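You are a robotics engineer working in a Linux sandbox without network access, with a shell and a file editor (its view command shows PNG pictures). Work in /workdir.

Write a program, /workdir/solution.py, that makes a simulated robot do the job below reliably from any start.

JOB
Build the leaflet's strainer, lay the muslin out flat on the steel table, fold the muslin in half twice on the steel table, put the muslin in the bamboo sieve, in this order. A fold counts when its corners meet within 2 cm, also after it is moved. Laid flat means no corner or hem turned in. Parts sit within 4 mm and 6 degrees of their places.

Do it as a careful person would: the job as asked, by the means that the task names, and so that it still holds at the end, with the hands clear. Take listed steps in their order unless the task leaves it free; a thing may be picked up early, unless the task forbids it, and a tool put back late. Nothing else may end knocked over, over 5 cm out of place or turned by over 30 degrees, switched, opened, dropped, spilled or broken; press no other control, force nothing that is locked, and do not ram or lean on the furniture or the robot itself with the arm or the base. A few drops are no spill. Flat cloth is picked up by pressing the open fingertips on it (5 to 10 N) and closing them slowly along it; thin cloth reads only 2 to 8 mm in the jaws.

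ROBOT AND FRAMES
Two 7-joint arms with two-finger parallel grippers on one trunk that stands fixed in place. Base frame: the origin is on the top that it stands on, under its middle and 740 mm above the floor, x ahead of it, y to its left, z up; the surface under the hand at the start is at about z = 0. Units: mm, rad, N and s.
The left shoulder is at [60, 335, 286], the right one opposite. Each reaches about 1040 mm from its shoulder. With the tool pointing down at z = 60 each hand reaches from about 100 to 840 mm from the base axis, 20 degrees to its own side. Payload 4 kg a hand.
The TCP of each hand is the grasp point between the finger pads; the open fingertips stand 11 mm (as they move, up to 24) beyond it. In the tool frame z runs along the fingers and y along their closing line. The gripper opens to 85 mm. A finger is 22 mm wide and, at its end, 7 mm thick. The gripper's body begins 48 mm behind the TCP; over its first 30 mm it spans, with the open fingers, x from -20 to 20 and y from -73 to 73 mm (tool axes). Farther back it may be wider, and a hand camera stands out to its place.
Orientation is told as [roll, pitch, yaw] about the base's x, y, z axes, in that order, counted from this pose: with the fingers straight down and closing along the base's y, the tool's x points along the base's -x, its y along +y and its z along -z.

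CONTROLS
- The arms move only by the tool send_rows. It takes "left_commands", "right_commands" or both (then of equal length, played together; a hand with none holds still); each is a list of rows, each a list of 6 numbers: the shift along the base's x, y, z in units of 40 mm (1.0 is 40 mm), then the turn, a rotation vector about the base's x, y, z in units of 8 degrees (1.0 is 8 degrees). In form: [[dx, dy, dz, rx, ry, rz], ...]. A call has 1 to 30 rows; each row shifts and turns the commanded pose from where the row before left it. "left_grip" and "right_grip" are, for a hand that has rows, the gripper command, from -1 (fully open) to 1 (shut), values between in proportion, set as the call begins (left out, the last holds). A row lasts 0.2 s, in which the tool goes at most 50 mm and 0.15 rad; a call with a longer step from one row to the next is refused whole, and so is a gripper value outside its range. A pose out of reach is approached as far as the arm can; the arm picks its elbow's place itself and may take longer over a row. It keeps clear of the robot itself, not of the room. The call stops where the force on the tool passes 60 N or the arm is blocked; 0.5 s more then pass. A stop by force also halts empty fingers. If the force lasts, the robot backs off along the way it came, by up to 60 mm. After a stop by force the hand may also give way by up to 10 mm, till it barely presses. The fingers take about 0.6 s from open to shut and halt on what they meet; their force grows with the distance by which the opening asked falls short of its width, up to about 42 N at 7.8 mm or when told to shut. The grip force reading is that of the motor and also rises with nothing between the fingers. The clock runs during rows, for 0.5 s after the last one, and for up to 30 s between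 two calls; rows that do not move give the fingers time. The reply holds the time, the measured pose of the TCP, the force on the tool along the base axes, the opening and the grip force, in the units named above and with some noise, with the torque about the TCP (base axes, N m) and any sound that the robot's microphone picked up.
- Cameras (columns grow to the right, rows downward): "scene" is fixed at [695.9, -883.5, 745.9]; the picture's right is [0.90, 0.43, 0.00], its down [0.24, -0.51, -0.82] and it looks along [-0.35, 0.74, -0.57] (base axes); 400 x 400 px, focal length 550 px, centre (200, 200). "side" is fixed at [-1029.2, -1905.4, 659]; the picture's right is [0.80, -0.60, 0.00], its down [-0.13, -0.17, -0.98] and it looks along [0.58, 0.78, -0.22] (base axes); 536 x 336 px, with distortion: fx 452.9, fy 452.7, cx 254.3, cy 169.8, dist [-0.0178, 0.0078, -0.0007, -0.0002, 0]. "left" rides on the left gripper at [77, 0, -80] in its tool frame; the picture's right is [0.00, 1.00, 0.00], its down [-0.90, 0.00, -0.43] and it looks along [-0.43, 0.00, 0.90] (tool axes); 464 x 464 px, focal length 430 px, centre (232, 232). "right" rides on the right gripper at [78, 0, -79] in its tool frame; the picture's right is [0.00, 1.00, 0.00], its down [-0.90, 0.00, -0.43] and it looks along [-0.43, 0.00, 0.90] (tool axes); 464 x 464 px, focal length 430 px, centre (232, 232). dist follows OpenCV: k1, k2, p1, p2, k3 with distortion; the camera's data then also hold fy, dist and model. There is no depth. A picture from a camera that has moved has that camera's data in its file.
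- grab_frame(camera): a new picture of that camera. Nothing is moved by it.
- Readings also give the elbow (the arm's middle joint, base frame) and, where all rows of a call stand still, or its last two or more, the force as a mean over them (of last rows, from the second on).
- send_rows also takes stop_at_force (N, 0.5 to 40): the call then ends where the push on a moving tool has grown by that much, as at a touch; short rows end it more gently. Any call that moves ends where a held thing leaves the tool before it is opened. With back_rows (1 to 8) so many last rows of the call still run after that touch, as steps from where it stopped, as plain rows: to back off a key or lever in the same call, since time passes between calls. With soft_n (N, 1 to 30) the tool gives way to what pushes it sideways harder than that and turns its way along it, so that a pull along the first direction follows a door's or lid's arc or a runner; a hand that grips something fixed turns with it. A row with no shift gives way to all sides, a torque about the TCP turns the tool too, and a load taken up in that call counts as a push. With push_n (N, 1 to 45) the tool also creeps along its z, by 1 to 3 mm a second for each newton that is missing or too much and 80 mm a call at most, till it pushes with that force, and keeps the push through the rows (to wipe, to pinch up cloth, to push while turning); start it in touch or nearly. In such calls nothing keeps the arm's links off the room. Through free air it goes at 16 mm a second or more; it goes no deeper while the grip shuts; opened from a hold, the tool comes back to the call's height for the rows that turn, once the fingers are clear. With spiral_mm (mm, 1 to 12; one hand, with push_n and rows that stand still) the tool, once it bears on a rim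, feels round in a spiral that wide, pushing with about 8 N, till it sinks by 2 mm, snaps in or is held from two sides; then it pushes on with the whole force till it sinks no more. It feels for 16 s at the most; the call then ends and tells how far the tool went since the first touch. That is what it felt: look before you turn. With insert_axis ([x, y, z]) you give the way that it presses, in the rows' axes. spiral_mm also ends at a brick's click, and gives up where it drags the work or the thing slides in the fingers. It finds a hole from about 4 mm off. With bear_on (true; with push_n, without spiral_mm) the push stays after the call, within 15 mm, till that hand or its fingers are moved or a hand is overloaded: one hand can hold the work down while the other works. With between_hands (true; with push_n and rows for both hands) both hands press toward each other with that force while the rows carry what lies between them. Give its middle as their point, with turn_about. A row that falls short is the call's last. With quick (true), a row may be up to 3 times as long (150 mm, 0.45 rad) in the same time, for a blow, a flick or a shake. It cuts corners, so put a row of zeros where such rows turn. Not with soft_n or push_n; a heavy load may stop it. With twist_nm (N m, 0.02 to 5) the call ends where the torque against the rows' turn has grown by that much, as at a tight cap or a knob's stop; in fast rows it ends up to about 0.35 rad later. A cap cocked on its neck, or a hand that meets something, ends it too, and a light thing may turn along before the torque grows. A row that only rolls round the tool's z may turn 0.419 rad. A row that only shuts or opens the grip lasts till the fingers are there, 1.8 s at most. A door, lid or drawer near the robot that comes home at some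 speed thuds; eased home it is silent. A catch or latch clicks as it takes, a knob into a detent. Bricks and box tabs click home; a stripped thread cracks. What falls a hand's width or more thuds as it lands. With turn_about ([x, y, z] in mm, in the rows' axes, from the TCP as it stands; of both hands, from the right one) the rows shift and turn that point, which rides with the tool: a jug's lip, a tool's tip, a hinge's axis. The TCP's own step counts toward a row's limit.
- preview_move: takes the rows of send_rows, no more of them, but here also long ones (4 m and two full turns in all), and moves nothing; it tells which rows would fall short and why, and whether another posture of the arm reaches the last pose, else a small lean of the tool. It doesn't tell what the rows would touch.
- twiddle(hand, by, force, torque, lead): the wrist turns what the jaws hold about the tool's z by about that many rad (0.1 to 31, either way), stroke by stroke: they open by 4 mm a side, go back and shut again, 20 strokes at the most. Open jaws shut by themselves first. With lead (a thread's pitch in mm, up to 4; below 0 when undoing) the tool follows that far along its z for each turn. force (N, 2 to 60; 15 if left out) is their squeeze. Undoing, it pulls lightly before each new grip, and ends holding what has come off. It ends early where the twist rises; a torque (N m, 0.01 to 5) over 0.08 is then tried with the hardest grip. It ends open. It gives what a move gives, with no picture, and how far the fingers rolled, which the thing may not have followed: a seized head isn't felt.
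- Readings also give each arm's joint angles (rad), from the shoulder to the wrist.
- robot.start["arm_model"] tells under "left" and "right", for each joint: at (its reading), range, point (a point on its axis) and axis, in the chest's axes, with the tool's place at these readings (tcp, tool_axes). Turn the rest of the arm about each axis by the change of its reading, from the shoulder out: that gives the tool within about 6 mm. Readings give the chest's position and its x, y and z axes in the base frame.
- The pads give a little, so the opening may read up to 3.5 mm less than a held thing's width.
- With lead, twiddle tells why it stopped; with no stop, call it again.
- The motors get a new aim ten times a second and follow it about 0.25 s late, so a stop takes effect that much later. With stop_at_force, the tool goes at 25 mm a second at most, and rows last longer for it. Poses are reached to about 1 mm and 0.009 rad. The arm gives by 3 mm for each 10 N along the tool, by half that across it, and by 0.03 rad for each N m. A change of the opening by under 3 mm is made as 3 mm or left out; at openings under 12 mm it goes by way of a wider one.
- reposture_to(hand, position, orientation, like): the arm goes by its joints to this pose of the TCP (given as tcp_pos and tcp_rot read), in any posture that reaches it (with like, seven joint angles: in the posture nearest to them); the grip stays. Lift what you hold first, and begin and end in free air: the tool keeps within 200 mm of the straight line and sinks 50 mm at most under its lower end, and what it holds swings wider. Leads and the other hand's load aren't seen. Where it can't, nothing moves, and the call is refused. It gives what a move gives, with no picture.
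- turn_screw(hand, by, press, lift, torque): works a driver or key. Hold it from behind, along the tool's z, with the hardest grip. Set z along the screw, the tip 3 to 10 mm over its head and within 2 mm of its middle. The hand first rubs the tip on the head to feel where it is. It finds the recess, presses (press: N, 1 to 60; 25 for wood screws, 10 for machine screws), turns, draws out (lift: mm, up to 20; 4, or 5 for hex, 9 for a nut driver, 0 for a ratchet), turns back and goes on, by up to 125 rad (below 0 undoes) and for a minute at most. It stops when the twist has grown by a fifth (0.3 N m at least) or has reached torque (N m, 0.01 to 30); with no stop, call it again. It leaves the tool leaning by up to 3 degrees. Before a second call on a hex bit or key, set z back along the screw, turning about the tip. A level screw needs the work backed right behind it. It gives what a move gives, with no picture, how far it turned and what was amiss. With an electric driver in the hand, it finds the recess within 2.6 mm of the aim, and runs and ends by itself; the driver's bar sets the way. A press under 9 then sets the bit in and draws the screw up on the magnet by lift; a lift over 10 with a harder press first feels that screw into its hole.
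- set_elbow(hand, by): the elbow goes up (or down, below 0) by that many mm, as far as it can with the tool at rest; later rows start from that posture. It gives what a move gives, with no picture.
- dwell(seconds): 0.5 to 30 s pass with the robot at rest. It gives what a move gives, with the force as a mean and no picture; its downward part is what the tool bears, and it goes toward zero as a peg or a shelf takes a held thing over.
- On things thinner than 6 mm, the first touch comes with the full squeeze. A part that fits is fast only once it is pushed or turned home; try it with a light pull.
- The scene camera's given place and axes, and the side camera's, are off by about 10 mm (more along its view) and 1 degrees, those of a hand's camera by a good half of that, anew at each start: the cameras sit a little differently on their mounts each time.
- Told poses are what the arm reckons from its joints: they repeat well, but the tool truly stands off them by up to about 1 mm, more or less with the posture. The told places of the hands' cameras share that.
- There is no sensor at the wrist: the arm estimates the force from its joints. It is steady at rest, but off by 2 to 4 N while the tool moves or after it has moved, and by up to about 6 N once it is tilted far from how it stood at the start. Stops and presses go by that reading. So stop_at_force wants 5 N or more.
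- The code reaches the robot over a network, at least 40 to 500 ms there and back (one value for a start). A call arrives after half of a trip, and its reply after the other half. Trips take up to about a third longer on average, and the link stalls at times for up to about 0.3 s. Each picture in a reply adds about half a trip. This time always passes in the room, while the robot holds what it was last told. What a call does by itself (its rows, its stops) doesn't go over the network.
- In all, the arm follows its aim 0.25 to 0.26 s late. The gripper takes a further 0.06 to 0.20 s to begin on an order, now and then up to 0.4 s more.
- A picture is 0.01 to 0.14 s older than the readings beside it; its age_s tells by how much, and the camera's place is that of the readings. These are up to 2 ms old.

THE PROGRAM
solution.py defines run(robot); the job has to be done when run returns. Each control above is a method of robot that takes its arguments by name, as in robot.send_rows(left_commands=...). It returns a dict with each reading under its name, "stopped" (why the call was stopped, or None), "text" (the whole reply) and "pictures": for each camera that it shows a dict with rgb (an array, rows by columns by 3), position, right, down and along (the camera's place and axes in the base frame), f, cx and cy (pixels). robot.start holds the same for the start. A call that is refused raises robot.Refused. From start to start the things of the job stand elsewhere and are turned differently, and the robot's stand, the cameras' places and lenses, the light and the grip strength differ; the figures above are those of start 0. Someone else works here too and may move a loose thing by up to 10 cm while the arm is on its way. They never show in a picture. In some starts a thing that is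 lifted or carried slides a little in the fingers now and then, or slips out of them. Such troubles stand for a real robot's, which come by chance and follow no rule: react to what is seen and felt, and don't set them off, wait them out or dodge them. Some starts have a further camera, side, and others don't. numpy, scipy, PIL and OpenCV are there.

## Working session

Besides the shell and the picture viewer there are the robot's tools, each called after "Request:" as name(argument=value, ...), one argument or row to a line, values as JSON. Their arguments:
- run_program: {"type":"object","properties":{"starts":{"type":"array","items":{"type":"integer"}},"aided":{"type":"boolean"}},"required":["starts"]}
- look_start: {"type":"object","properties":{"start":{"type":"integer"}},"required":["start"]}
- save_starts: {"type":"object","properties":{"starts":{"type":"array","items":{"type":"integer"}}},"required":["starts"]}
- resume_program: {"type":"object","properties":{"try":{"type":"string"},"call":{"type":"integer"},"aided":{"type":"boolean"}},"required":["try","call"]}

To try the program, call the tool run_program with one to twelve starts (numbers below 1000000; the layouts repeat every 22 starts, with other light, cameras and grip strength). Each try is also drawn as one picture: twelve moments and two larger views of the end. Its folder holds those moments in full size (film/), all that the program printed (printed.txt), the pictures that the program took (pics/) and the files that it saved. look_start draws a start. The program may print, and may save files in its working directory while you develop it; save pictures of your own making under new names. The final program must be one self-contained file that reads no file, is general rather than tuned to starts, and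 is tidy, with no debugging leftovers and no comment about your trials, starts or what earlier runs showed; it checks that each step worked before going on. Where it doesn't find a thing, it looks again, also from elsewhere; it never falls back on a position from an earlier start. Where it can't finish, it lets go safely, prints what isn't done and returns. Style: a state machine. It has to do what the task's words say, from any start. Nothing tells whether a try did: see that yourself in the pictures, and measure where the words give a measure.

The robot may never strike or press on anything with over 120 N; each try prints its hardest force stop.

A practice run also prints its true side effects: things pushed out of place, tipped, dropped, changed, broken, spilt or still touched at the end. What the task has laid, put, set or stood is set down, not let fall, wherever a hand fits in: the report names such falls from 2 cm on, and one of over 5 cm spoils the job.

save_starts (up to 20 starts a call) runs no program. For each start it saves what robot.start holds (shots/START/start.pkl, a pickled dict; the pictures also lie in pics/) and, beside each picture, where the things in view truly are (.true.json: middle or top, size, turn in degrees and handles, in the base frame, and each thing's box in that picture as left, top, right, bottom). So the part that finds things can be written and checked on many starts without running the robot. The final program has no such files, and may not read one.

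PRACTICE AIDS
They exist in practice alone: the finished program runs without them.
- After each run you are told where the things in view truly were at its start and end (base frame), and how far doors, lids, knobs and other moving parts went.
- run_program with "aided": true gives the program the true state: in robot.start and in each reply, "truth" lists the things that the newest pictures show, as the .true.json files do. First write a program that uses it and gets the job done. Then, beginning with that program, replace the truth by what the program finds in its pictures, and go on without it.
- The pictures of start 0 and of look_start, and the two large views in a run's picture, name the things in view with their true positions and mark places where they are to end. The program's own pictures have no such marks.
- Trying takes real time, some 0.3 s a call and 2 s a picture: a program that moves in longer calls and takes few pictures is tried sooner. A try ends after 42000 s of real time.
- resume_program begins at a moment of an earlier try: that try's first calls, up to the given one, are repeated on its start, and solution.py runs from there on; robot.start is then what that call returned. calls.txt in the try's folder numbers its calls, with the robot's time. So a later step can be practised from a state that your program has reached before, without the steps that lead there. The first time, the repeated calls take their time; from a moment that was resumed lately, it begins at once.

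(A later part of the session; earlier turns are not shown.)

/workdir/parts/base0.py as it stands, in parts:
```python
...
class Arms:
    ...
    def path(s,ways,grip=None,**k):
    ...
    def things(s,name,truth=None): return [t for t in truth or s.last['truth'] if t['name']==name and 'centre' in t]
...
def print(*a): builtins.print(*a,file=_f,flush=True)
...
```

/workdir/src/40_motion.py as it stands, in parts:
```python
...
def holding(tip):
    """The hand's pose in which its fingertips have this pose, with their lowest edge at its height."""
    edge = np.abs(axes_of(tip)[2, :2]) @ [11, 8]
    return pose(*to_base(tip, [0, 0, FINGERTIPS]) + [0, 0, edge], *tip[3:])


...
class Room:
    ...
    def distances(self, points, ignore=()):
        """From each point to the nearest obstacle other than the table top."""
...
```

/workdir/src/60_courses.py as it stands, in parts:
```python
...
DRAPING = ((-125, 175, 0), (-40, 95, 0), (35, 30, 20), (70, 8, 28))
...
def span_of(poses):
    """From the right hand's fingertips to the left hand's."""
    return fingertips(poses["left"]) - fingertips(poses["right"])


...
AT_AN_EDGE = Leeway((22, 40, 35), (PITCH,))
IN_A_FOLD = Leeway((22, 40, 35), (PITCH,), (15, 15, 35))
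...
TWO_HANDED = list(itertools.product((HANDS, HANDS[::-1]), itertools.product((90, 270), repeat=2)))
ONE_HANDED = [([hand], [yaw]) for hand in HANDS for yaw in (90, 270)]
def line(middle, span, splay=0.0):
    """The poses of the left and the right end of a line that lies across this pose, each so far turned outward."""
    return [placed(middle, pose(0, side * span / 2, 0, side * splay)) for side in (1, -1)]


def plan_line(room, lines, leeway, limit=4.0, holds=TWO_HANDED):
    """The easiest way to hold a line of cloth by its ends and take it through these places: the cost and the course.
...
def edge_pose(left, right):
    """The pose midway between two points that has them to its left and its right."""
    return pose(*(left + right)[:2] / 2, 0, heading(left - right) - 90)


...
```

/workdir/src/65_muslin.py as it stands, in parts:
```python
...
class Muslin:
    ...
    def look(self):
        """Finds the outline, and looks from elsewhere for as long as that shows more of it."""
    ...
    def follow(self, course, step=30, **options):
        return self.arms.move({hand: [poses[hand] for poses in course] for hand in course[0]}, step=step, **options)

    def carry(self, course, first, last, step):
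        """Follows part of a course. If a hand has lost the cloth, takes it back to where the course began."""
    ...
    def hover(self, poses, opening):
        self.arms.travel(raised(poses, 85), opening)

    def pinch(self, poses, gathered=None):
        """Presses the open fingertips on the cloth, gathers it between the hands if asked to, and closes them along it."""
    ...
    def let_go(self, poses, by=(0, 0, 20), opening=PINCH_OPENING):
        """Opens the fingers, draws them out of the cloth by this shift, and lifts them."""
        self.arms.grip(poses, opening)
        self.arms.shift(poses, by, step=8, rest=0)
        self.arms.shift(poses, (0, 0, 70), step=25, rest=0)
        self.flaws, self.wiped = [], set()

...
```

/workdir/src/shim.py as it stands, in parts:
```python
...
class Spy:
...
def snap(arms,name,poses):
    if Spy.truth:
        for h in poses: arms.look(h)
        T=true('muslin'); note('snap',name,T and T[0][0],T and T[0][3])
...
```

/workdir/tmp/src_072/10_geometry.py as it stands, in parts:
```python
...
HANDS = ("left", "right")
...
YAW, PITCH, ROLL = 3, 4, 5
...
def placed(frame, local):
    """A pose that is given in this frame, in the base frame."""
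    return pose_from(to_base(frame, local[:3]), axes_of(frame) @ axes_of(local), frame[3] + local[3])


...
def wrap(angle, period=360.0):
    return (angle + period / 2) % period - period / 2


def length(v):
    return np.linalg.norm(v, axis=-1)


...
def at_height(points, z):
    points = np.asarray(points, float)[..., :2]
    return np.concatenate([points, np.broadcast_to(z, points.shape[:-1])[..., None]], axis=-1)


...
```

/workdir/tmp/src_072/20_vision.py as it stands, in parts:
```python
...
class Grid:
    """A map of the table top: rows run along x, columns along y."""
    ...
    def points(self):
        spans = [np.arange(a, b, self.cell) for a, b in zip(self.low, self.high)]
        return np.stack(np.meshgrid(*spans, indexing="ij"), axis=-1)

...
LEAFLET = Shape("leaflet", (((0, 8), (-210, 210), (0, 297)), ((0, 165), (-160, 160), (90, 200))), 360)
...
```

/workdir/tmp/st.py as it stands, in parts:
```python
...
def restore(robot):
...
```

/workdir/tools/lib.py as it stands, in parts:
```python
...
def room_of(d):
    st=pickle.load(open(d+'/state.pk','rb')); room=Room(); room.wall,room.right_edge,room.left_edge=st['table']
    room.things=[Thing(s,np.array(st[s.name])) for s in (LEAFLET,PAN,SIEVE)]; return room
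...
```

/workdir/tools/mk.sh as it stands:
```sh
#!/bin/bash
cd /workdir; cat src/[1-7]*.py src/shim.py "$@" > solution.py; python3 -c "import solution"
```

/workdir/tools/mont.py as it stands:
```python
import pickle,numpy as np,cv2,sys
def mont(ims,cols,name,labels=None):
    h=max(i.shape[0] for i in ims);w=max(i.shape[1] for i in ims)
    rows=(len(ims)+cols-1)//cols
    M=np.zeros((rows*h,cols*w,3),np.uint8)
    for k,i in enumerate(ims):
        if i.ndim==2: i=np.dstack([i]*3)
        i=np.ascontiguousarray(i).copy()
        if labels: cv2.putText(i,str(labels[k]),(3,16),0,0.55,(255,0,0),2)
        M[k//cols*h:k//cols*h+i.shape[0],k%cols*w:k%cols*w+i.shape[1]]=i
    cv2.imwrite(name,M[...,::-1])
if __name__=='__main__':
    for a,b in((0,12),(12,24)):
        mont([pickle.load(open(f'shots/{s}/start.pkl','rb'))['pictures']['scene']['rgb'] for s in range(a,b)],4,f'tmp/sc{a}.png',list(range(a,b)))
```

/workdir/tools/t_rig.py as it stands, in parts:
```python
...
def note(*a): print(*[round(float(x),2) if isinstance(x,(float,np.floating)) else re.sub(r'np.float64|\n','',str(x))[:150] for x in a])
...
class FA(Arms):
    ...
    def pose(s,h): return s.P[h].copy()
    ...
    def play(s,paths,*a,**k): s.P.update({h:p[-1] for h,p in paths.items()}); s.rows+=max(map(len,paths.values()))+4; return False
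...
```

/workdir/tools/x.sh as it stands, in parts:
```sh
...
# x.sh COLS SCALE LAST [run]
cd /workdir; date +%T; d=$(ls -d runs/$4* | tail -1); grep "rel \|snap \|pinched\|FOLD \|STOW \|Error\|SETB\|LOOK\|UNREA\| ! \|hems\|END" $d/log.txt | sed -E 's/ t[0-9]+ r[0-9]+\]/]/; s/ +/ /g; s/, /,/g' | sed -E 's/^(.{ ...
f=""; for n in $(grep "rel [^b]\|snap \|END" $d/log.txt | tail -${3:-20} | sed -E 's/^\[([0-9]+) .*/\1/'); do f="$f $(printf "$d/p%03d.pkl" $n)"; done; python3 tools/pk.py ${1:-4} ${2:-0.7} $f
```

View /workdir/tmp/v.png

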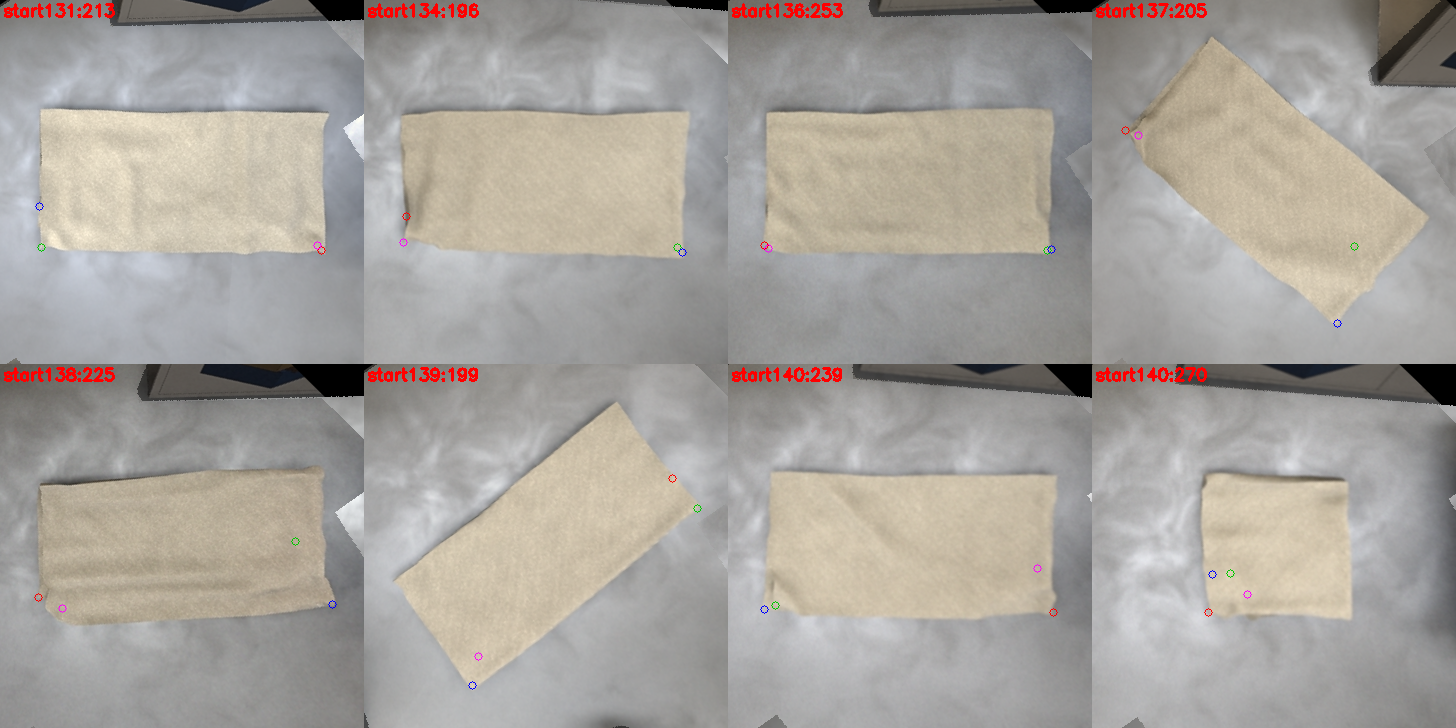

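```bash
cd /workdir && for s in 131 134 136 137 138 139 140; do echo $s; awk '/ LOOK /{l=$0} /FOLD 0/{if(!f){print l}; f=1} f&&/ LOOK |snap|FOLD [01]/{print; k++} k>9{exit}' runs/073_start$s/log.txt | sed -E 's/ +/ /g; s/, /,/g' | cut -c1-230; done
```

```text
131
[195 t465 r898] LOOK 2 0.96 [309.5 310.7 309.9 303.5] [3.7 6.8 1.1 2.8] [363. 258.] [([[200,122,14],[221,417,7],[529,401,2],[506,94,1]],16.0,0.95,[296,308,308,308,431,432])]
[195 t465 r898] FOLD 0 0.15 ([([265.9,0. ,0. ]),([265.9,0. ,0. ])],[([276.,0.,-34.]),([270.,0.,-28.])],(([[373.8,410.8],[351.6,104.4]]),([340,40]),0))
[202 t477 r934] snap p [[213,115,13],[233,420,7],[520,404,2],[494,94,2]] [282,287,306,311,418,422]
[206 t483 r979] snap h [[195,-110,32],[210,191,31],[217,196,30],[223,-111,29]] [9,28,301,302,307,307]
[213 t497 r1039] LOOK 2 0.48 [309.8 152.7 312.5 154.2] [0.5 1.5 4.6 5.1] [341.3 39.9] [([[265,-114,11],[269,194,5],[314,196,1],[271,-109,1]],16.0,0.49,[13,45,303,308,308,314])]
[225 t531 r1191] LOOK 2 0.48 [316.3 156. 306.6 152. ] [4. 1.6 4.5 2.7] [361.6 262.3] [([[215,345,5],[514,337,5],[519,293,1],[220,340,1]],15.0,0.49,[8,44,294,299,303,308])]
[225 t531 r1191] FOLD 1 0.21 ([([269.1,-18. ,0. ]),([ 89.1,-12. ,0. ])],[([270.,-18.,-28.]),([ 90.,-12.,28.])],(([[362.4,339.7],[359.9,185.8]]),([340,0]),0))
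[232 t546 r1298] snap p [[234,342,3],[498,329,5],[512,270,1],[222,326,1]] [20,61,264,276,287,295]
[236 t552 r1385] snap h [[205,70,41],[217,47,41],[233,-42,15],[214,-5,2]] [26,44,65,85,94,118]
[244 t568 r1480] LOOK 2 0.27 [183.6 164.6 151. 146.3] [17.3 17.1 7.1 5.1] [342.9 -14.9] [([[278,71,2],[314,48,10],[265,-52,4],[245,-12,4]],34.0,0.28,[43,45,89,92,112,124])]
[260 t621 r1805] LOOK 2 0.32 [335.8 172.3 220.7 184.5] [12.3 25.8 1.1 36.2] [214.2 87.7] [([[381,-19,12],[199,175,12],[182,108,1],[92,65,1]],34.0,0.33,[70,100,154,236,266,301])]
134
[178 t416 r897] LOOK 2 0.95 [308.8 309.6 305.3 305.1] [ 2.2 5.9 11.1 1.4] [271.1 54. ] [([[387,228,16],[447,-64,4],[147,-126,2],[91,175,3]],16.0,0.95,[298,301,306,306,428,429])]
[178 t416 r898] FOLD 0 0.12 ([([100.,-12.,0.]),([280.,0.,0.])],[([ 90.,-12.,28.]),([270.,0.,-28.])],(([[244.9,205.8],[298. ,-96.9]]),([300,0]),0))
[185 t433 r961] snap p [[375,227,15],[433,-70,4],[161,-127,2],[106,177,3]] [274,278,303,309,410,414]
[189 t438 r1009] snap h [[186,145,40],[184,-153,33],[177,-157,29],[156,146,34]] [9,31,298,300,302,304]
[196 t452 r1066] LOOK 2 0.47 [316.9 152.3 297.9 154.8] [1. 8. 8.1 0.9] [303.3 -5.6] [([[265,147,8],[231,-151,6],[225,-157,2],[236,150,2]],21.0,0.49,[9,30,300,301,307,307])]
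[207 t482 r1203] LOOK 2 0.48 [317.5 152.4 304.8 153.3] [1.6 4.1 4. 0.3] [365.2 201.3] [([[518,276,1],[217,276,6],[211,278,1],[514,281,7]],13.0,0.48,[8,9,297,301,303,307])]
[207 t482 r1203] FOLD 1 0.21 ([([269.6,-18. ,0. ]),([ 89.6,-12. ,0. ])],[([270.,-18.,-34.]),([ 90.,-12.,28.])],(([[366.5,278. ],[365.3,125.3]]),([300,0]),0))
[214 t497 r1299] snap p [[506,272,1],[231,268,6],[224,270,1],[500,279,7]] [9,11,269,275,276,282]
[218 t504 r1362] snap h [[175,-20,1],[153,-34,1],[165,66,35],[171,70,46]] [13,26,93,101,106,115]
[225 t516 r1434] LOOK 2 0.27 [190.7 182.9 161.1 153.5] [ 0.3 37.9 1.5 26.9] [299.8 -13.4] [([[233,24,1],[194,-39,5],[228,70,1],[349,49,1]],30.0,0.28,[46,74,114,119,123,178])]
[238 t546 r1595] LOOK 2 0.26 [162.5 189. 178.3 158.5] [32. 0. 42.2 1.5] [295.4 -7.3] [([[229,29,1],[192,-38,6],[221,67,1],[343,58,1]],31.0,0.28,[39,77,109,118,122,179])]
136
[234 t587 r1433] LOOK 2 0.95 [309.7 308.5 305.8 304.7] [7.2 2.3 5.5 2.1] [364.4 258.3] [([[503,424,5],[533,125,4],[229,90,4],[198,394,1]],13.0,0.95,[301,306,306,306,430,432])]
[234 t587 r1433] FOLD 0 0.27 ([([95.3,0. ,0. ]),([275.3,0. ,0. ])],[([90.,-6.,28.]),([270.,0.,-28.])],(([[349.9,410.7],[378.3,104.3]]),([300,40]),0))
[241 t604 r1514] snap p [[491,428,5],[522,120,4],[241,91,5],[211,399,1]] [282,282,309,310,418,420]
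[245 t610 r1575] snap h [[173,197,32],[177,-111,27],[162,-113,30],[160,195,34]] [13,15,307,308,308,310]
[253 t630 r1657] LOOK 2 0.49 [313.5 151.3 311.2 159. ] [3.3 0.5 6.6 1.3] [300.9 40.3] [([[231,200,2],[225,-112,5],[226,-116,8],[227,195,1]],15.0,0.5,[5,6,307,311,312,316])]
[265 t664 r1786] LOOK 2 0.49 [319.6 153.5 306. 158.3] [5.6 1.3 1.9 0.7] [360.1 251. ] [([[516,327,2],[210,331,4],[207,328,8],[513,327,3]],15.0,0.5,[3,6,303,306,306,309])]
[265 t664 r1787] FOLD 1 0.22 ([([268.6,-18. ,0. ]),([ 88.6,-12. ,0. ])],[([270.,-18.,-34.]),([ 90.,-12.,28.])],(([[362.5,329.3],[358.8,173.6]]),([300,0]),0))
[272 t678 r1880] snap p [[504,325,3],[223,322,4],[220,320,8],[499,325,3]] [5,5,276,279,281,284]
[276 t685 r1966] snap h [[189,-6,1],[147,-16,1],[177,63,36],[177,66,43]] [8,43,78,84,91,97]
[283 t698 r2066] LOOK 2 0.27 [182.6 178.5 163.6 161.9] [34.2 2.4 23.2 1.8] [299.1 -13.8] [([[274,-34,4],[190,-28,5],[227,67,3],[242,62,2]],38.0,0.29,[16,84,101,102,104,111])]
[296 t727 r2290] LOOK 2 0.27 [191.7 186.7 163. 156. ] [39.9 5.4 43.5 0.1] [327.7 17.4] [([[301,-3,6],[218,5,4],[270,105,3],[276,97,3]],36.0,0.29,[10,83,103,109,112,113])]
137
[187 t409 r823] LOOK 2 0.95 [306.1 300.3 315.4 305.3] [7. 4.6 0.7 3.3] [360.8 209.9] [([[574,220,7],[367,-7,1],[142,212,2],[363,423,1]],11.0,0.95,[293,306,307,314,430,432])]
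[187 t409 r823] FOLD 0 0.14 ([([225.7,0. ,0. ]),([225.7,0. ,0. ])],[([230.,-0.,-28.]),([230.,-0.,-28.])],(([[467.1,318.9],[255.8,102.1]]),([380,200]),-40))
[194 t418 r848] snap p [[570,228,7],[357,2,1],[153,203,2],[377,416,1]] [269,286,309,311,414,418]
[198 t422 r879] snap h [[397,380,37],[195,156,28],[181,162,29],[386,385,40]] [12,15,298,302,303,307]
[205 t434 r934] LOOK 2 0.48 [314.4 151.1 309.5 157.5] [ 2.4 2.4 14.1 3. ] [376.4 197. ] [([[432,360,1],[305,108,1],[220,127,3],[427,346,2]],14.0,0.49,[15,87,267,282,301,315])]
[216 t459 r1007] LOOK 2 0.48 [319.9 150.9 308.2 155. ] [3.7 1.8 8.1 0.9] [359. 250.9] [([[516,323,1],[250,252,1],[205,327,2],[505,316,2]],14.0,0.5,[13,87,263,275,300,311])]
[216 t459 r1007] FOLD 1 0.22 ([([269.8,-18. ,0. ]),([ 89.8,-12. ,0. ])],[([270.,-18.,-34.]),([ 90.,-12.,28.])],(([[360.6,328.1],[360. ,175.3]]),([300,0]),0))
[223 t472 r1084] snap p [[497,318,1],[263,248,1],[219,323,2],[485,312,2]] [13,87,231,244,266,278]
[227 t478 r1163] snap h [[179,-57,1],[162,-4,7],[158,67,36],[189,46,55]] [42,56,74,77,117,131]
[234 t489 r1253] LOOK 2 0.28 [169.6 156.3 184.6 165. ] [17.1 3.8 5.7 35.9] [304.1 -21.7] [([[210,-59,5],[215,-1,8],[231,67,1],[307,38,12]],38.0,0.29,[58,70,82,100,128,137])]
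[248 t526 r1480] LOOK 2 0.71 [426.7 314.1 249.5 343. ] [ 34. 126.1 0.3 65.9] [330.6 197.3] [([[273,375,1],[222,134,1],[451,39,10],[361,188,4]],17.0,0.71,[149,174,207,246,248,380])]
138
[207 t484 r1157] LOOK 2 0.92 [300.1 304.4 306.8 301.6] [ 5.3 7.3 11.7 0.6] [357.8 247.6] [([[506,396,7],[505,94,1],[201,95,4],[210,393,1]],11.0,0.93,[296,298,302,304,420,429])]
[207 t484 r1158] FOLD 0 0.04 ([([268.2,0. ,0. ]),([268.2,0. ,0. ])],[([270.,0.,-34.]),([270.,0.,-28.])],(([[362.8,399.2],[353.4,95.9]]),([340,40]),0))
[214 t498 r1237] snap p [[491,403,6],[491,94,1],[212,95,6],[227,396,1]] [264,279,301,309,401,416]
[218 t504 r1286] snap h [[227,192,46],[231,-105,41],[204,-127,35],[217,174,27]] [28,35,280,297,301,320]
[225 t517 r1340] LOOK 2 0.49 [311.2 155.1 313.1 158.4] [ 3.2 2.8 17.7 5.6] [347.7 32.5] [([[291,191,2],[353,-92,1],[283,-133,4],[279,164,1]],20.0,0.5,[30,81,266,290,297,324])]
[237 t549 r1462] LOOK 2 0.49 [316.6 155.4 308.6 161.1] [ 6. 3.6 15.5 0.9] [360.2 252.5] [([[520,302,2],[233,256,1],[202,332,4],[497,330,1]],14.0,0.51,[36,82,274,291,295,319])]
[237 t549 r1462] FOLD 1 0.21 ([([268.8,-18. ,0. ]),([ 88.8,-12. ,0. ])],[([270.,-18.,-28.]),([ 90.,-12.,28.])],(([[363.9,331.9],[360.5,173.7]]),([340,0]),0))
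[244 t562 r1551] snap p [[505,304,2],[244,249,1],[209,325,4],[479,332,1]] [38,84,249,267,270,297]
[248 t568 r1617] snap h [[271,-61,1],[219,-117,1],[183,67,24],[199,49,67]] [49,76,147,157,180,189]
[255 t579 r1696] LOOK 2 0.3 [189.9 197.3 235.2 150.4] [ 0.3 48.8 0.7 22.2] [333.7 -21.1] [([[326,-60,2],[280,-127,2],[253,70,3],[314,48,10]],28.0,0.32,[65,81,109,149,178,199])]
[269 t616 r1927] LOOK 2 0.58 [389.8 229.9 220.2 179.9] [33.3 34.2 2.4 16.3] [379.9 213.8] [([[285,374,5],[269,197,1],[442,32,1],[421,212,21]],21.0,0.6,[154,178,182,212,239,376])]
139
[181 t431 r879] LOOK 4 0.95 [306.2 307.5 312.2 305.1] [6.9 5.3 2. 1.2] [363. 207.] [([[575,203,18],[362,-11,1],[144,215,1],[373,419,1]],18.0,0.96,[296,302,307,314,430,432])]
[181 t431 r879] FOLD 0 0.19 ([([134.,-18.,0.]),([314.,0.,0.])],[([136.,-18.,28.]),([310.,-0.,-28.])],(([[256.3,318.3],[471.2,96. ]]),([260,80]),40))
[188 t445 r913] snap p [[568,197,18],[370,2,1],[154,232,1],[351,412,1]] [267,278,306,316,410,416]
[192 t451 r956] snap h [[266,-110,38],[252,-127,35],[54,118,41],[63,96,44]] [22,24,289,292,311,315]
[199 t466 r1016] LOOK 2 0.46 [310.6 145.6 319. 149.1] [2.5 1.1 3.8 4.2] [263.1 85.4] [([[337,-55,1],[304,-82,1],[109,165,1],[141,159,1]],14.0,0.48,[33,43,290,291,315,317])]
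[210 t497 r1130] LOOK 2 0.47 [318.2 147.9 314.3 150.5] [2. 3.2 2.9 1.7] [359.3 254.2] [([[206,286,1],[207,330,1],[517,330,1],[493,306,1]],13.0,0.49,[34,44,287,288,310,314])]
[210 t497 r1130] FOLD 1 0.26 ([([269.3,-18. ,0. ]),([ 89.3,-12. ,0. ])],[([276.,-18.,-34.]),([ 90.,-12.,28.])],(([[361.3,329. ],[359.4,179.8]]),([300,0]),0))
[217 t511 r1239] snap p [[216,271,1],[229,324,1],[498,330,1],[489,295,1]] [36,55,262,269,274,288]
[221 t517 r1325] snap h [[181,-83,1],[176,58,38],[189,61,39],[199,-44,6]] [13,43,109,111,146,149]
[229 t533 r1404] LOOK 2 0.29 [195.4 160.2 164.3 189.1] [13. 23.6 8. 25.4] [306.7 -24.5] [([[225,-106,1],[238,46,1],[278,57,12],[250,-61,1]],31.0,0.3,[43,51,108,122,153,172])]
[243 t570 r1654] LOOK 2 0.58 [262.3 209.7 306.7 322.1] [89.8 0.1 27.3 0.8] [350.9 215.3] [([[217,153,1],[396,64,3],[379,145,4],[332,398,14]],38.0,0.59,[83,162,200,258,271,340])]
140
[221 t576 r1354] LOOK 2 0.94 [300.2 302.6 314. 306.1] [4.5 0.9 2.3 9.7] [369.7 258.3] [([[208,112,3],[231,415,1],[532,407,2],[516,100,1]],11.0,0.94,[301,304,307,308,425,438])]
[221 t576 r1354] FOLD 0 0.05 ([([265.7,0. ,0. ]),([265.7,0. ,0. ])],[([270.,0.,-34.]),([270.,0.,-28.])],(([[380.2,409.4],[357.5,105.9]]),([340,40]),0))
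[228 t590 r1399] snap p [[223,108,2],[245,415,1],[525,410,1],[501,97,1]] [278,280,308,314,408,427]
[232 t596 r1449] snap h [[216,-116,30],[225,184,43],[230,199,32],[230,-111,30]] [15,19,295,300,310,315]
[239 t610 r1518] LOOK 2 0.49 [308.8 154.5 315.1 158.2] [0.3 0.9 7.1 8.3] [339.3 40.5] [([[266,-117,1],[273,189,2],[269,201,1],[314,-100,1]],14.0,0.5,[13,51,292,304,306,318])]
[251 t646 r1661] LOOK 2 0.49 [317.2 155.9 305.2 154.6] [2. 2.8 1.2 2. ] [359.6 260.2] [([[201,329,1],[499,341,2],[511,345,1],[221,281,1]],14.0,0.5,[13,52,284,297,298,310])]
[251 t646 r1661] FOLD 1 0.31 ([([270.8,-18. ,0. ]),([ 90.8,-12. ,0. ])],[([270.,-18.,-28.]),([ 90.,-12.,22.])],(([[358.6,338.1],[360.7,183. ]]),([340,0]),0))
[258 t657 r1710] snap p [[220,326,1],[484,338,2],[495,343,1],[240,279,1]] [12,51,251,263,264,276]
[262 t664 r1793] snap h [[200,68,41],[216,61,53],[216,64,29],[216,37,34]] [20,21,24,27,31,36]
[270 t681 r1901] LOOK 2 0.24 [148.9 156.1 158.1 153.4] [2.9 1.5 7.6 6.1] [344.1 -5. ] [([[271,67,5],[313,42,10],[312,62,3],[290,24,1]],26.0,0.25,[21,31,41,44,47,49])]
[282 t712 r2151] LOOK 2 0.24 [156.6 155.5 152.2 157. ] [7.3 4.6 2.6 3.3] [360.9 225.8] [([[365,331,3],[380,285,6],[387,295,1],[352,314,1]],25.0,0.25,[13,21,40,41,42,48])]
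```

```bash
cd /workdir && cat > tmp/lay.py <<'E'
exec(open('/workdir/tools/lib.py').read())
import os
rooms={}
for d in sorted(glob.glob('/workdir/runs/0[4-7]*')):
    if os.path.exists(d+'/state.pk'):
        try: rooms[int(d.split('start')[-1])%22]=room_of(d)
        except Exception as e: pass
if __name__=='__main__':
  print(LEAFLET.boxes)
  ims=[]
  for k in sorted(rooms):
    r=rooms[k]; print(k, round(r.wall),round(r.right_edge),round(r.left_edge), r.things[0].pose[[0,1,3]], r.things[2].pose[[0,1,3]])
    G=Grid((-50,-520),(760,560),4); D=r.distances(at_height(G.points,10).reshape(-1,3)).reshape(G.points.shape[:2])
    im=np.dstack([np.where(D<0,0,200)]*3).astype(np.uint8); im[G.points[...,1]>r.left_edge]=(90,90,200)
    x,y=G.points.transpose(2,0,1); im[(abs(x-310)<157)&(abs(y-r.left_edge+195)<157)]//=np.array([1,1,3],np.uint8)
    ims.append(im[::-1,::-1].copy())
  mont(ims,6,'/workdir/tmp/v.png',[str(k) for k in sorted(rooms)])
E
python3 tmp/lay.py
```

```text
(((0, 8), (-210, 210), (0, 297)), ((0, 165), (-160, 160), (90, 200)))
0 731 -506 400 [ 518.  -167.    -4.5] [ 340.3 -369.4   -0.5]
1 680 -404 499 [449. -32.  -3.] [ 290.9 -269.3   -0.1]
2 728 -506 397 [ 500.  -170.    -4.5] [ 341.3 -368.1   -0.5]
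3 728 -503 400 [ 494.  -122.     1.5] [ 339.4 -367.1    0.9]
4 728 -455 448 [ 494.  -134.     1.5] [ 339.7 -319.4    0.1]
5 728 -455 448 [ 482.  -128.    -1.5] [ 338.7 -319.9    0.5]
6 728 -455 448 [ 518.  -137.     1.5] [ 340.3 -320.     0.3]
7 728 -455 448 [497.  -92.   -1.5] [ 339.1 -319.8    0.7]
8 731 -455 451 [ 512.  -113.    -4.5] [ 342.  -319.    -0.8]
9 728 -503 400 [ 524. -107.   -3.] [ 339.5 -369.5    0. ]
10 731 -455 448 [ 506. -128.    6.] [ 340.2 -319.1    0.1]
11 731 -455 451 [ 512.  -155.    -1.5] [ 340.9 -318.2    0.1]
12 731 -455 448 [ 506.  -173.    -1.5] [ 340.5 -320.2    0. ]
13 728 -455 448 [ 512. -149.   -6.] [ 340.6 -318.9    0.4]
14 728 -455 448 [ 494.  -176.    -1.5] [ 340.8 -319.6    0.2]
15 731 -506 400 [ 515.  -188.     1.5] [ 340.9 -371.9   -0.4]
16 728 -455 448 [ 518.  -191.    -1.5] [ 341.4 -318.9    0.8]
17 728 -455 448 [ 497.  -176.     4.5] [ 338.8 -317.8    0.1]
18 728 -506 397 [ 503.  -158.    -4.5] [ 339.7 -366.5    1.1]
19 728 -455 448 [ 491. -146.    3.] [ 339.8 -319.3    0.2]
20 680 -506 397 [ 443. -116.    3.] [ 290.9 -368.2   -0.2]
21 725 -455 451 [524.  -98.    1.5] [ 340.4 -319.3    0.5]
```

View /workdir/tmp/v.png

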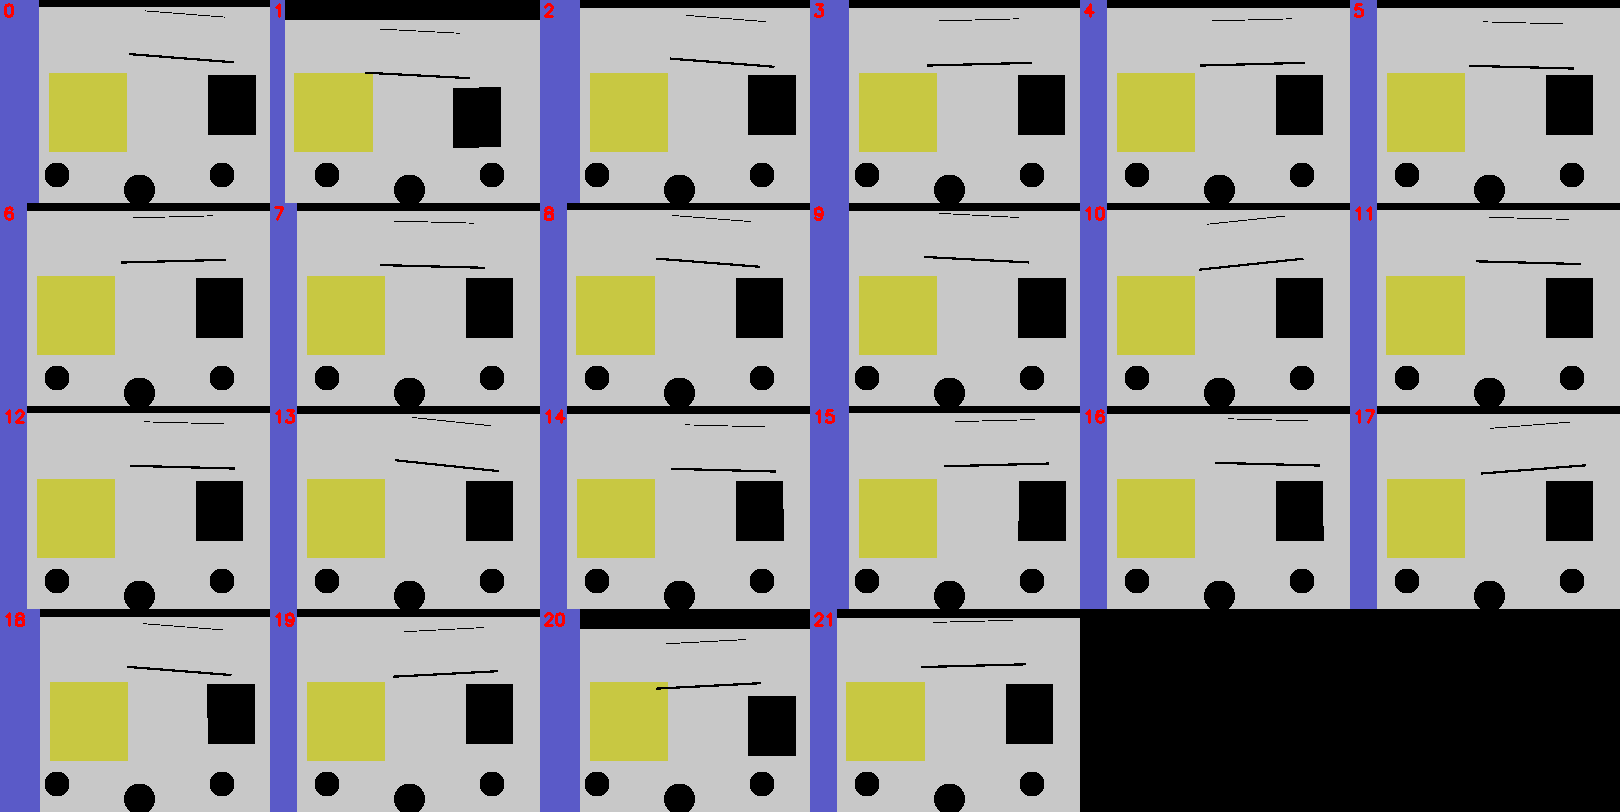

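```bash
cd /workdir && cat > tmp/e1.py <<'E'
__name__='x'; exec(open('/workdir/tmp/lay.py').read())
for k in (0,5,7,1,20):
    r=rooms[k]
    for name,path,span in (('fold',((-35,175,45),(-35,85,45),(60,40,35),(195,8,28)),275),('lay',((-35,330,50),(-35,235,45),(120,100,30),(300,34,20),(345,8,20)),259)):
      for x in (280,320,360,400):
        out=[]
        for hands in (HANDS,HANDS[::-1]):
            lane=pose(x,r.left_edge,0,-90)
            lines=[line(placed(lane,pose(a,0,z,0,t)),span) for a,z,t in path]
            res=[(plan_line(r,lines,AT_AN_EDGE,6,[h]),h) for h in TWO_HANDED if h[0]==hands]
            out.append(' '.join(f'{c:.2f}' for (c,_),h in res))
            (c,course),h=min(res,key=lambda q:q[0][0])
            if course: out.append(str([course[1][h][3:].round().tolist() for h in HANDS]))
        print(k,round(r.left_edge),name,x,' | '.join(out))
E
time python3 tmp/e1.py
```

```text
0 400 fold 280 1.27 0.79 1.02 0.56 | [[180.0, -6.0, -45.0], [180.0, -36.0, -45.0]] | 1.15 0.67 1.15 0.64 | [[186.0, -36.0, -39.0], [186.0, -6.0, -45.0]]
0 400 fold 320 0.57 0.30 0.33 0.21 | [[180.0, 6.0, -45.0], [180.0, -12.0, -45.0]] | 0.36 0.34 0.36 0.34 | [[186.0, -24.0, -39.0], [360.0, -0.0, 45.0]]
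0 400 fold 360 0.30 0.30 0.07 0.07 | [[180.0, 6.0, -45.0], [360.0, 6.0, 45.0]] | 0.24 0.24 0.24 0.24 | [[186.0, -12.0, -45.0], [360.0, -6.0, 45.0]]
0 400 fold 400 0.37 0.37 0.01 0.01 | [[180.0, 0.0, -45.0], [360.0, 6.0, 45.0]] | 0.11 0.10 0.11 0.10 | [[186.0, -6.0, -45.0], [360.0, -12.0, 45.0]]
0 400 lay 280 inf 4.87 inf 4.84 | [[186.0, 6.0, -45.0], [192.0, -24.0, -57.0]] | 3.81 1.10 3.81 1.10 | [[192.0, -18.0, -39.0], [366.0, -0.0, 45.0]]
0 400 lay 320 inf 3.50 inf 3.43 | [[180.0, 12.0, -39.0], [180.0, -6.0, -45.0]] | 0.50 0.09 0.50 0.09 | [[186.0, -6.0, -51.0], [360.0, -6.0, 45.0]]
0 400 lay 360 inf 2.09 inf 1.93 | [[174.0, 6.0, -39.0], [180.0, 0.0, -45.0]] | 0.09 0.09 0.09 0.09 | [[180.0, -6.0, -45.0], [180.0, 12.0, -45.0]]
0 400 lay 400 4.73 2.78 4.50 2.51 | [[180.0, 0.0, -39.0], [180.0, 0.0, -45.0]] | 0.30 0.30 0.52 0.52 | [[-0.0, -0.0, 45.0], [360.0, -18.0, 45.0]]
5 448 fold 280 1.84 2.06 1.81 1.65 | [[180.0, 6.0, -45.0], [186.0, -18.0, -45.0]] | 1.55 1.55 1.55 1.55 | [[6.0, 42.0, 45.0], [366.0, 6.0, 57.0]]
5 448 fold 320 3.15 1.57 2.68 1.11 | [[180.0, 12.0, -45.0], [180.0, -12.0, -45.0]] | 1.30 1.30 1.30 1.30 | [[186.0, -30.0, -39.0], [366.0, -6.0, 51.0]]
5 448 fold 360 0.82 0.82 0.14 0.14 | [[180.0, 6.0, -45.0], [180.0, -12.0, -45.0]] | 0.91 0.91 0.91 0.91 | [[186.0, -18.0, -39.0], [360.0, -12.0, 51.0]]
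5 448 fold 400 0.88 0.88 0.08 0.08 | [[180.0, 6.0, -45.0], [360.0, 6.0, 45.0]] | 1.06 0.98 1.06 0.98 | [[186.0, -6.0, -45.0], [360.0, -18.0, 51.0]]
5 448 lay 280 inf inf inf 5.60 | [[186.0, 6.0, -45.0], [192.0, -18.0, -57.0]] | inf 1.21 inf 2.31 | [[192.0, -12.0, -39.0], [366.0, -12.0, 45.0]]
5 448 lay 320 inf 3.29 inf 2.90 | [[180.0, 12.0, -39.0], [180.0, -6.0, -51.0]] | 1.04 0.50 1.04 0.49 | [[186.0, -12.0, -45.0], [180.0, 6.0, -51.0]]
5 448 lay 360 5.05 3.66 4.55 3.16 | [[180.0, 12.0, -39.0], [180.0, 0.0, -51.0]] | 1.06 0.89 0.83 0.83 | [[-0.0, 6.0, 45.0], [180.0, 18.0, -51.0]]
5 448 lay 400 inf inf inf inf | 3.89 inf inf inf | [[6.0, -6.0, 45.0], [360.0, -24.0, 51.0]]
7 448 fold 280 1.84 2.06 1.81 1.65 | [[180.0, 6.0, -45.0], [186.0, -18.0, -45.0]] | 1.55 1.55 1.55 1.55 | [[6.0, 42.0, 45.0], [366.0, 6.0, 57.0]]
7 448 fold 320 3.15 1.57 2.68 1.11 | [[180.0, 12.0, -45.0], [180.0, -12.0, -45.0]] | 1.30 1.30 1.30 1.30 | [[186.0, -30.0, -39.0], [366.0, -6.0, 51.0]]
7 448 fold 360 0.82 0.82 0.14 0.14 | [[180.0, 6.0, -45.0], [180.0, -12.0, -45.0]] | 0.91 0.91 0.91 0.91 | [[186.0, -18.0, -39.0], [360.0, -12.0, 51.0]]
7 448 fold 400 0.88 0.88 0.09 0.09 | [[180.0, 6.0, -45.0], [360.0, 6.0, 45.0]] | 1.06 0.98 1.06 0.98 | [[186.0, -6.0, -45.0], [360.0, -18.0, 51.0]]
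7 448 lay 280 inf inf inf 5.60 | [[186.0, 6.0, -45.0], [192.0, -18.0, -57.0]] | inf 1.21 inf 2.31 | [[192.0, -12.0, -39.0], [366.0, -12.0, 45.0]]
7 448 lay 320 inf 3.29 inf 2.90 | [[180.0, 12.0, -39.0], [180.0, -6.0, -51.0]] | 1.04 0.50 1.04 0.49 | [[186.0, -12.0, -45.0], [180.0, 6.0, -51.0]]
7 448 lay 360 5.05 3.66 4.55 3.16 | [[180.0, 12.0, -39.0], [180.0, 0.0, -51.0]] | 0.79 0.79 0.79 0.79 | [[180.0, -6.0, -45.0], [180.0, 18.0, -51.0]]
7 448 lay 400 inf inf inf inf | inf inf inf inf
1 499 fold 280 inf 2.39 4.37 2.90 | [[12.0, -12.0, 45.0], [186.0, -24.0, -45.0]] | inf inf inf inf
1 499 fold 320 4.20 4.20 2.65 2.65 | [[180.0, 12.0, -39.0], [180.0, -12.0, -45.0]] | inf inf inf inf
1 499 fold 360 2.40 2.40 0.64 0.64 | [[180.0, 12.0, -39.0], [360.0, 6.0, 45.0]] | inf inf inf inf
1 499 fold 400 2.00 2.00 0.09 0.09 | [[180.0, 6.0, -45.0], [360.0, 12.0, 45.0]] | 5.28 5.42 5.28 5.42 | [[12.0, 6.0, 45.0], [192.0, 48.0, -51.0]]
1 499 lay 280 inf inf inf inf | 4.85 3.09 4.85 3.09 | [[192.0, -12.0, -39.0], [186.0, 18.0, -51.0]]
1 499 lay 320 inf inf 4.99 4.99 | [[168.0, 12.0, -39.0], [180.0, -6.0, -51.0]] | 3.01 3.01 3.01 3.01 | [[6.0, 6.0, 45.0], [186.0, 30.0, -51.0]]
1 499 lay 360 inf inf inf inf | inf inf inf inf
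1 499 lay 400 inf inf inf inf | inf inf inf inf
20 397 fold 280 1.26 0.77 1.02 0.56 | [[180.0, -6.0, -45.0], [180.0, -36.0, -45.0]] | 1.13 0.64 1.13 0.62 | [[186.0, -36.0, -39.0], [186.0, -6.0, -45.0]]
20 397 fold 320 1.27 0.30 0.38 0.27 | [[180.0, 6.0, -45.0], [180.0, -12.0, -45.0]] | 0.39 0.35 0.39 0.36 | [[186.0, -24.0, -39.0], [360.0, -0.0, 45.0]]
20 397 fold 360 0.28 0.28 0.26 0.26 | [[180.0, 6.0, -45.0], [360.0, 6.0, 45.0]] | 0.30 0.30 0.30 0.30 | [[6.0, 12.0, 45.0], [180.0, 6.0, -45.0]]
20 397 fold 400 0.35 0.35 0.31 0.31 | [[180.0, 0.0, -45.0], [360.0, 6.0, 45.0]] | 0.59 0.59 0.37 0.37 | [[6.0, 6.0, 45.0], [180.0, 12.0, -45.0]]
20 397 lay 280 inf 5.06 inf 5.03 | [[186.0, 6.0, -45.0], [192.0, -24.0, -57.0]] | 1.60 1.21 1.60 1.21 | [[192.0, -18.0, -39.0], [366.0, -0.0, 45.0]]
20 397 lay 320 inf inf inf inf | inf inf inf inf
20 397 lay 360 inf inf inf inf | inf inf inf inf
20 397 lay 400 inf inf inf inf | inf inf inf inf
real	0m18.444s
user	0m18.604s
sys	0m0.040s
```

```bash
cd /workdir && cat tools/st.py tmp/r.py tools/sub.py; cat tmp/tent.py | head -60; grep -h "pinched\|snap\|LOOK" runs/071*/log.txt | sed -E 's/ +/ /g; s/, /,/g' | cut -c1-200; sed -n '/^\[19[0-9]/p' runs/073_start137/log.txt | cut -c1-200; sed -n 190,202p runs/073_start137/calls.txt | cut -c1-200
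```

```text
# writes tmp/st.py: restore(robot) for the given run dirs (picked by the true leaflet + mounts are per start, so key on joint/time)
import sys,pickle,numpy as np,re
out={}
for d in sys.argv[1:]:
    d,call=d.split(':')
    st=pickle.load(open(f'runs/{d}/state.pk','rb'))
    t=float([l for l in open(f'runs/{d}/calls.txt') if l.startswith(call+' ')][0].split()[1])
    cv=lambda v:{k:cv(x) for k,x in v.items()} if isinstance(v,dict) else np.array(v).tolist()
    out[t]=cv(st)
open('tmp/st.py','w').write(f'STATES={out!r}\n'+'''
def restore(robot):
    st=STATES[min(STATES,key=lambda t:abs(t-robot.r.start.get('t',robot.start['t']-1)))]
    pickle.dump(st,open('state.pk','wb'))
    job=Job(robot); room,arms,S=job.room,job.arms,job.strainer; room.wall,room.right_edge,room.left_edge=st['table']
    room.things=[Thing(s,np.array(st[s.name])) for s in (LEAFLET,PAN,SIEVE)]
    arms.mounts={h:np.array(m) for h,m in st['mounts'].items()}; arms.casts={h:np.array(m) for h,m in st.get('casts',{}).items()}
    arms.last_yaw={h:unwound(h,arms.pose(h))[3] for h in HANDS}
    S.leaflet,S.pan=room.things[:2]; S.parts[SIEVE]=room.things[2:]; job.muslin=Muslin(arms,room)
    job.states[State.SURVEY]=(lambda:State.ASSESS,None,1)
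    return job
''')
def run(robot):
  try:
    job=restore(Spy(robot)); M=job.muslin; M.look()
    for pair in ([0,1],[2,3]):
        C=np.array(true('muslin')[0][0])[:,:2]
        corners=min((np.roll(M.outline.corners,k,axis=0) for k in range(4)),key=lambda c:length(c[:2].mean(axis=0)-C[pair].mean(axis=0)))
        M.slide(wipes(M.room,corners)); M.look()
  except Exception as e: note(traceback.format_exc()); print('EXC',e)
def sub(f,*pairs):
    f='/workdir/src/'+f; s=open(f).read()
    for a,b in pairs:
        assert s.count(a)==1,(f,s.count(a),a)
        s=s.replace(a,b)
    open(f,'w').write(s)
def cut(f,a,b,new):
    f='/workdir/src/'+f; s=open(f).read(); i=s.index(a); j=s.index(b,i) if b else len(s); open(f,'w').write(s[:i]+new+s[j:])
DRAPING = ((-125, 175, 0), (-40, 95, 0), (35, 30, 25), (70, 8, 40))
def tent(M, inset=20, opening=None, one=False):
    arms, stack, options = M.arms, M.stack, []
    for k in (range(4) if not M.folds else (1, 3)):
      for turn in (0,) if one or not M.folds else (0, 45, -45):
        a, b, c, d = corners = np.roll(M.outline.corners, -k, axis=0)
        start, span = edge_pose((a + d) / 2, (b + c) / 2), length(a + d - b - c) / 2 - 2 * inset
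        lane = start + pose(yaw=turn)
        stations = [start, start + pose(z=40), start + pose(z=175)] + [placed(lane, pose(ahead, 0, z, 0, tilt)) for ahead, z, tilt in DRAPING]
        cost, course = plan_line(M.room, [[p] if one else line(p, span) for p in stations], IN_A_FOLD, 4, ONE_HANDED if one else TWO_HANDED)
        options.append((cost + 1.5 * (not M.folds and unit(a - d) @ M.laid_towards < 0.7), course, corners, direction(lane[YAW])))
    _, course, corners, way = min(options, key=lambda o: o[0])
    note('FOLD', M.folds, [o[0] for o in options], [p[3:] for p in course[0].values()], [p[3:] for p in course[-1].values()], way)
    h = list(course[0])[:1]
    M.hover(course[0], opening or stack.opening)
    M.pinch(course[0]); snap(arms, 'p', h)
    M.carry(course, 1, 3, 20); snap(arms, 'h', h)
    M.carry(course, 3, 5, 18); snap(arms, 'd', h)
    M.follow(course[5:], 15, despite_slips=True); snap(arms, 'e', h)
    M.open_sides = M.open_sides + [-way]
    M.let_go(course[0], (*20 * way, 24), 20)
[3 t421 r179] LOOK 2 0.47 [313.2 155.2 310.6 149.1] [ 1.7 3.9 10.7 4.1] [328.4 120.6] [([[380,280,17],[386,277,10],[171,58,12],[172,59,13]],19.0,0.49,[2,10,304,305,305,307])]
[9 t445 r266] pinched [3.6]
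[10 t445 r271] snap p [[378,265,16],[384,262,10],[186,64,12],[187,66,13]] [2,9,276,278,278,280]
[12 t448 r305] snap h [[274,176,38],[276,165,27],[262,137,29],[265,139,35]] [7,16,29,31,38,42]
[14 t453 r344] snap d [[340,240,12],[342,232,4],[319,203,1],[352,195,4]] [11,34,37,38,44,47]
[16 t457 r378] snap e [[323,225,8],[335,219,7],[316,218,1],[335,186,1]] [12,13,20,34,37,41]
[19 t461 r392] snap u [[323,226,9],[336,220,7],[316,218,1],[335,186,1]] [13,14,21,35,37,43]
[23 t467 r399] LOOK 2 0.24 [148.7 154.6 160.3 154.5] [ 2.9 1.6 10.1 2.6] [324.9 119.9] [([[323,226,9],[336,220,7],[316,218,1],[335,186,1]],29.0,0.25,[13,14,21,35,37,43])]
[190 t412 r827] hems [(2.00), (1.40), (0.80), None, None, None]
[190 t412 r827] hems [None, None, None, (-0.09), (1.10), (1.40)]
[193 t418 r847] pinched [1.6, 1.6]
[194 t418 r848] snap p [[570, 228, 7], [357, 2, 1], [153, 203, 2], [377, 416, 1]] [269, 286, 309, 311, 414, 418]
[198 t422 r879] snap h [[397, 380, 37], [195, 156, 28], [181, 162, 29], [386, 385, 40]] [12, 15, 298, 302, 303, 307]
190 412.7 s grab_frame
191 414.5 s send_rows
192 416.7 s send_rows
193 417.9 s send_rows
194 418.0 s grab_frame
195 420.6 s send_rows
196 422.2 s send_rows
197 422.3 s grab_frame
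198 422.4 s grab_frame
199 426.7 s send_rows
200 427.9 s send_rows
201 429.3 s send_rows
202 430.5 s send_rows
```

```bash
cd /workdir && python3 tools/st.py 073_start137:198 && cat > tmp/r.py <<'E'
def two(M,p,span,yaws=(270,270)):
    return {h:holding(placed(e,pose(yaw=y))) for h,e,y in zip(HANDS,line(p,span),yaws)}
def fold2(M):
    arms=M.arms; halves = (M.outline.corners + np.roll(M.outline.corners, -1, axis=0)) / 2
    opts=[]
    for ends in (halves[[0,2]],halves[[2,0]]):
        start=edge_pose(*ends); lane=pose(400,M.room.left_edge,0,start[YAW]+wrap(-90-start[YAW]))
        st=[start,start+pose(z=40),start+pose(z=175)]+[placed(lane,pose(a,0,z,0,t)) for a,z,t in ((-60,175,0),(-60,80,0),(60,35,25),(195,8,30))]
        opts.append(plan_line(M.room,[[p] for p in st],IN_A_FOLD,4,ONE_HANDED[:2]))
    c,course=min(opts,key=lambda o:o[0]); note('F2',c,course)
    M.hover(course[0],39); M.pinch(course[0]); M.carry(course,1,3,20); snap(arms,'h',['left'])
    M.carry(course,3,5,30); snap(arms,'o',['left']); M.follow(course[5:],15,despite_slips=True); snap(arms,'e',['left'])
    M.let_go(course[0],(0,-20,24),20); M.folds=2; M.place=np.array([400,M.room.left_edge-120]); M.look()
def run(robot):
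  try:
    job=restore(Spy(robot)); M=job.muslin; arms=M.arms
    span=length(span_of({h:arms.pose(h) for h in HANDS})); lane=pose(380,200,0,-40)
    P=lambda a,z,t,lane=lane: two(M,placed(lane,pose(a,0,z,0,t)),span)
    def quick():
        M.follow([P(-125,152,0)],rest=3)
        c=[P(-40,128,0),P(25,50,10),P(50,25,20),P(50,25,20)]
        arms.play({h:[q[h] for q in c] for h in HANDS},quick=True,despite_slips=True); snap(arms,'q',['left'])
        M.follow([P(70,8,28)],17); snap(arms,'Q',['left'])
    def plain():
        M.follow([P(*DRAPING[1])],17); snap(arms,'p',['left']); M.follow([P(*q) for q in DRAPING[2:]],17); snap(arms,'P',['left'])
    def lift():
        M.follow([P(30,100,0),P(-30,175,0),P(-125,175,0)]); snap(arms,'h',['left'])
    quick(); lift(); plain(); lift(); quick(); lift()
    E=pose(400,M.room.left_edge,0,-90)
    M.follow([P(100,175,20,E),P(-35,175,45,E),P(-35,85,45,E)]); snap(arms,'o',['left'])
    M.follow([P(60,40,35,E),P(195,8,28,E)],17); snap(arms,'E',['left'])
    M.let_go(HANDS,(0,-20,24),20); M.folds=1; M.place=np.array([400,M.room.left_edge-120]); M.look()
    fold2(M)
  except Exception as e: note(traceback.format_exc()); print('EXC',e)
E
tools/mk.sh tmp/st.py tmp/r.py
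```

```text
(no output)
```

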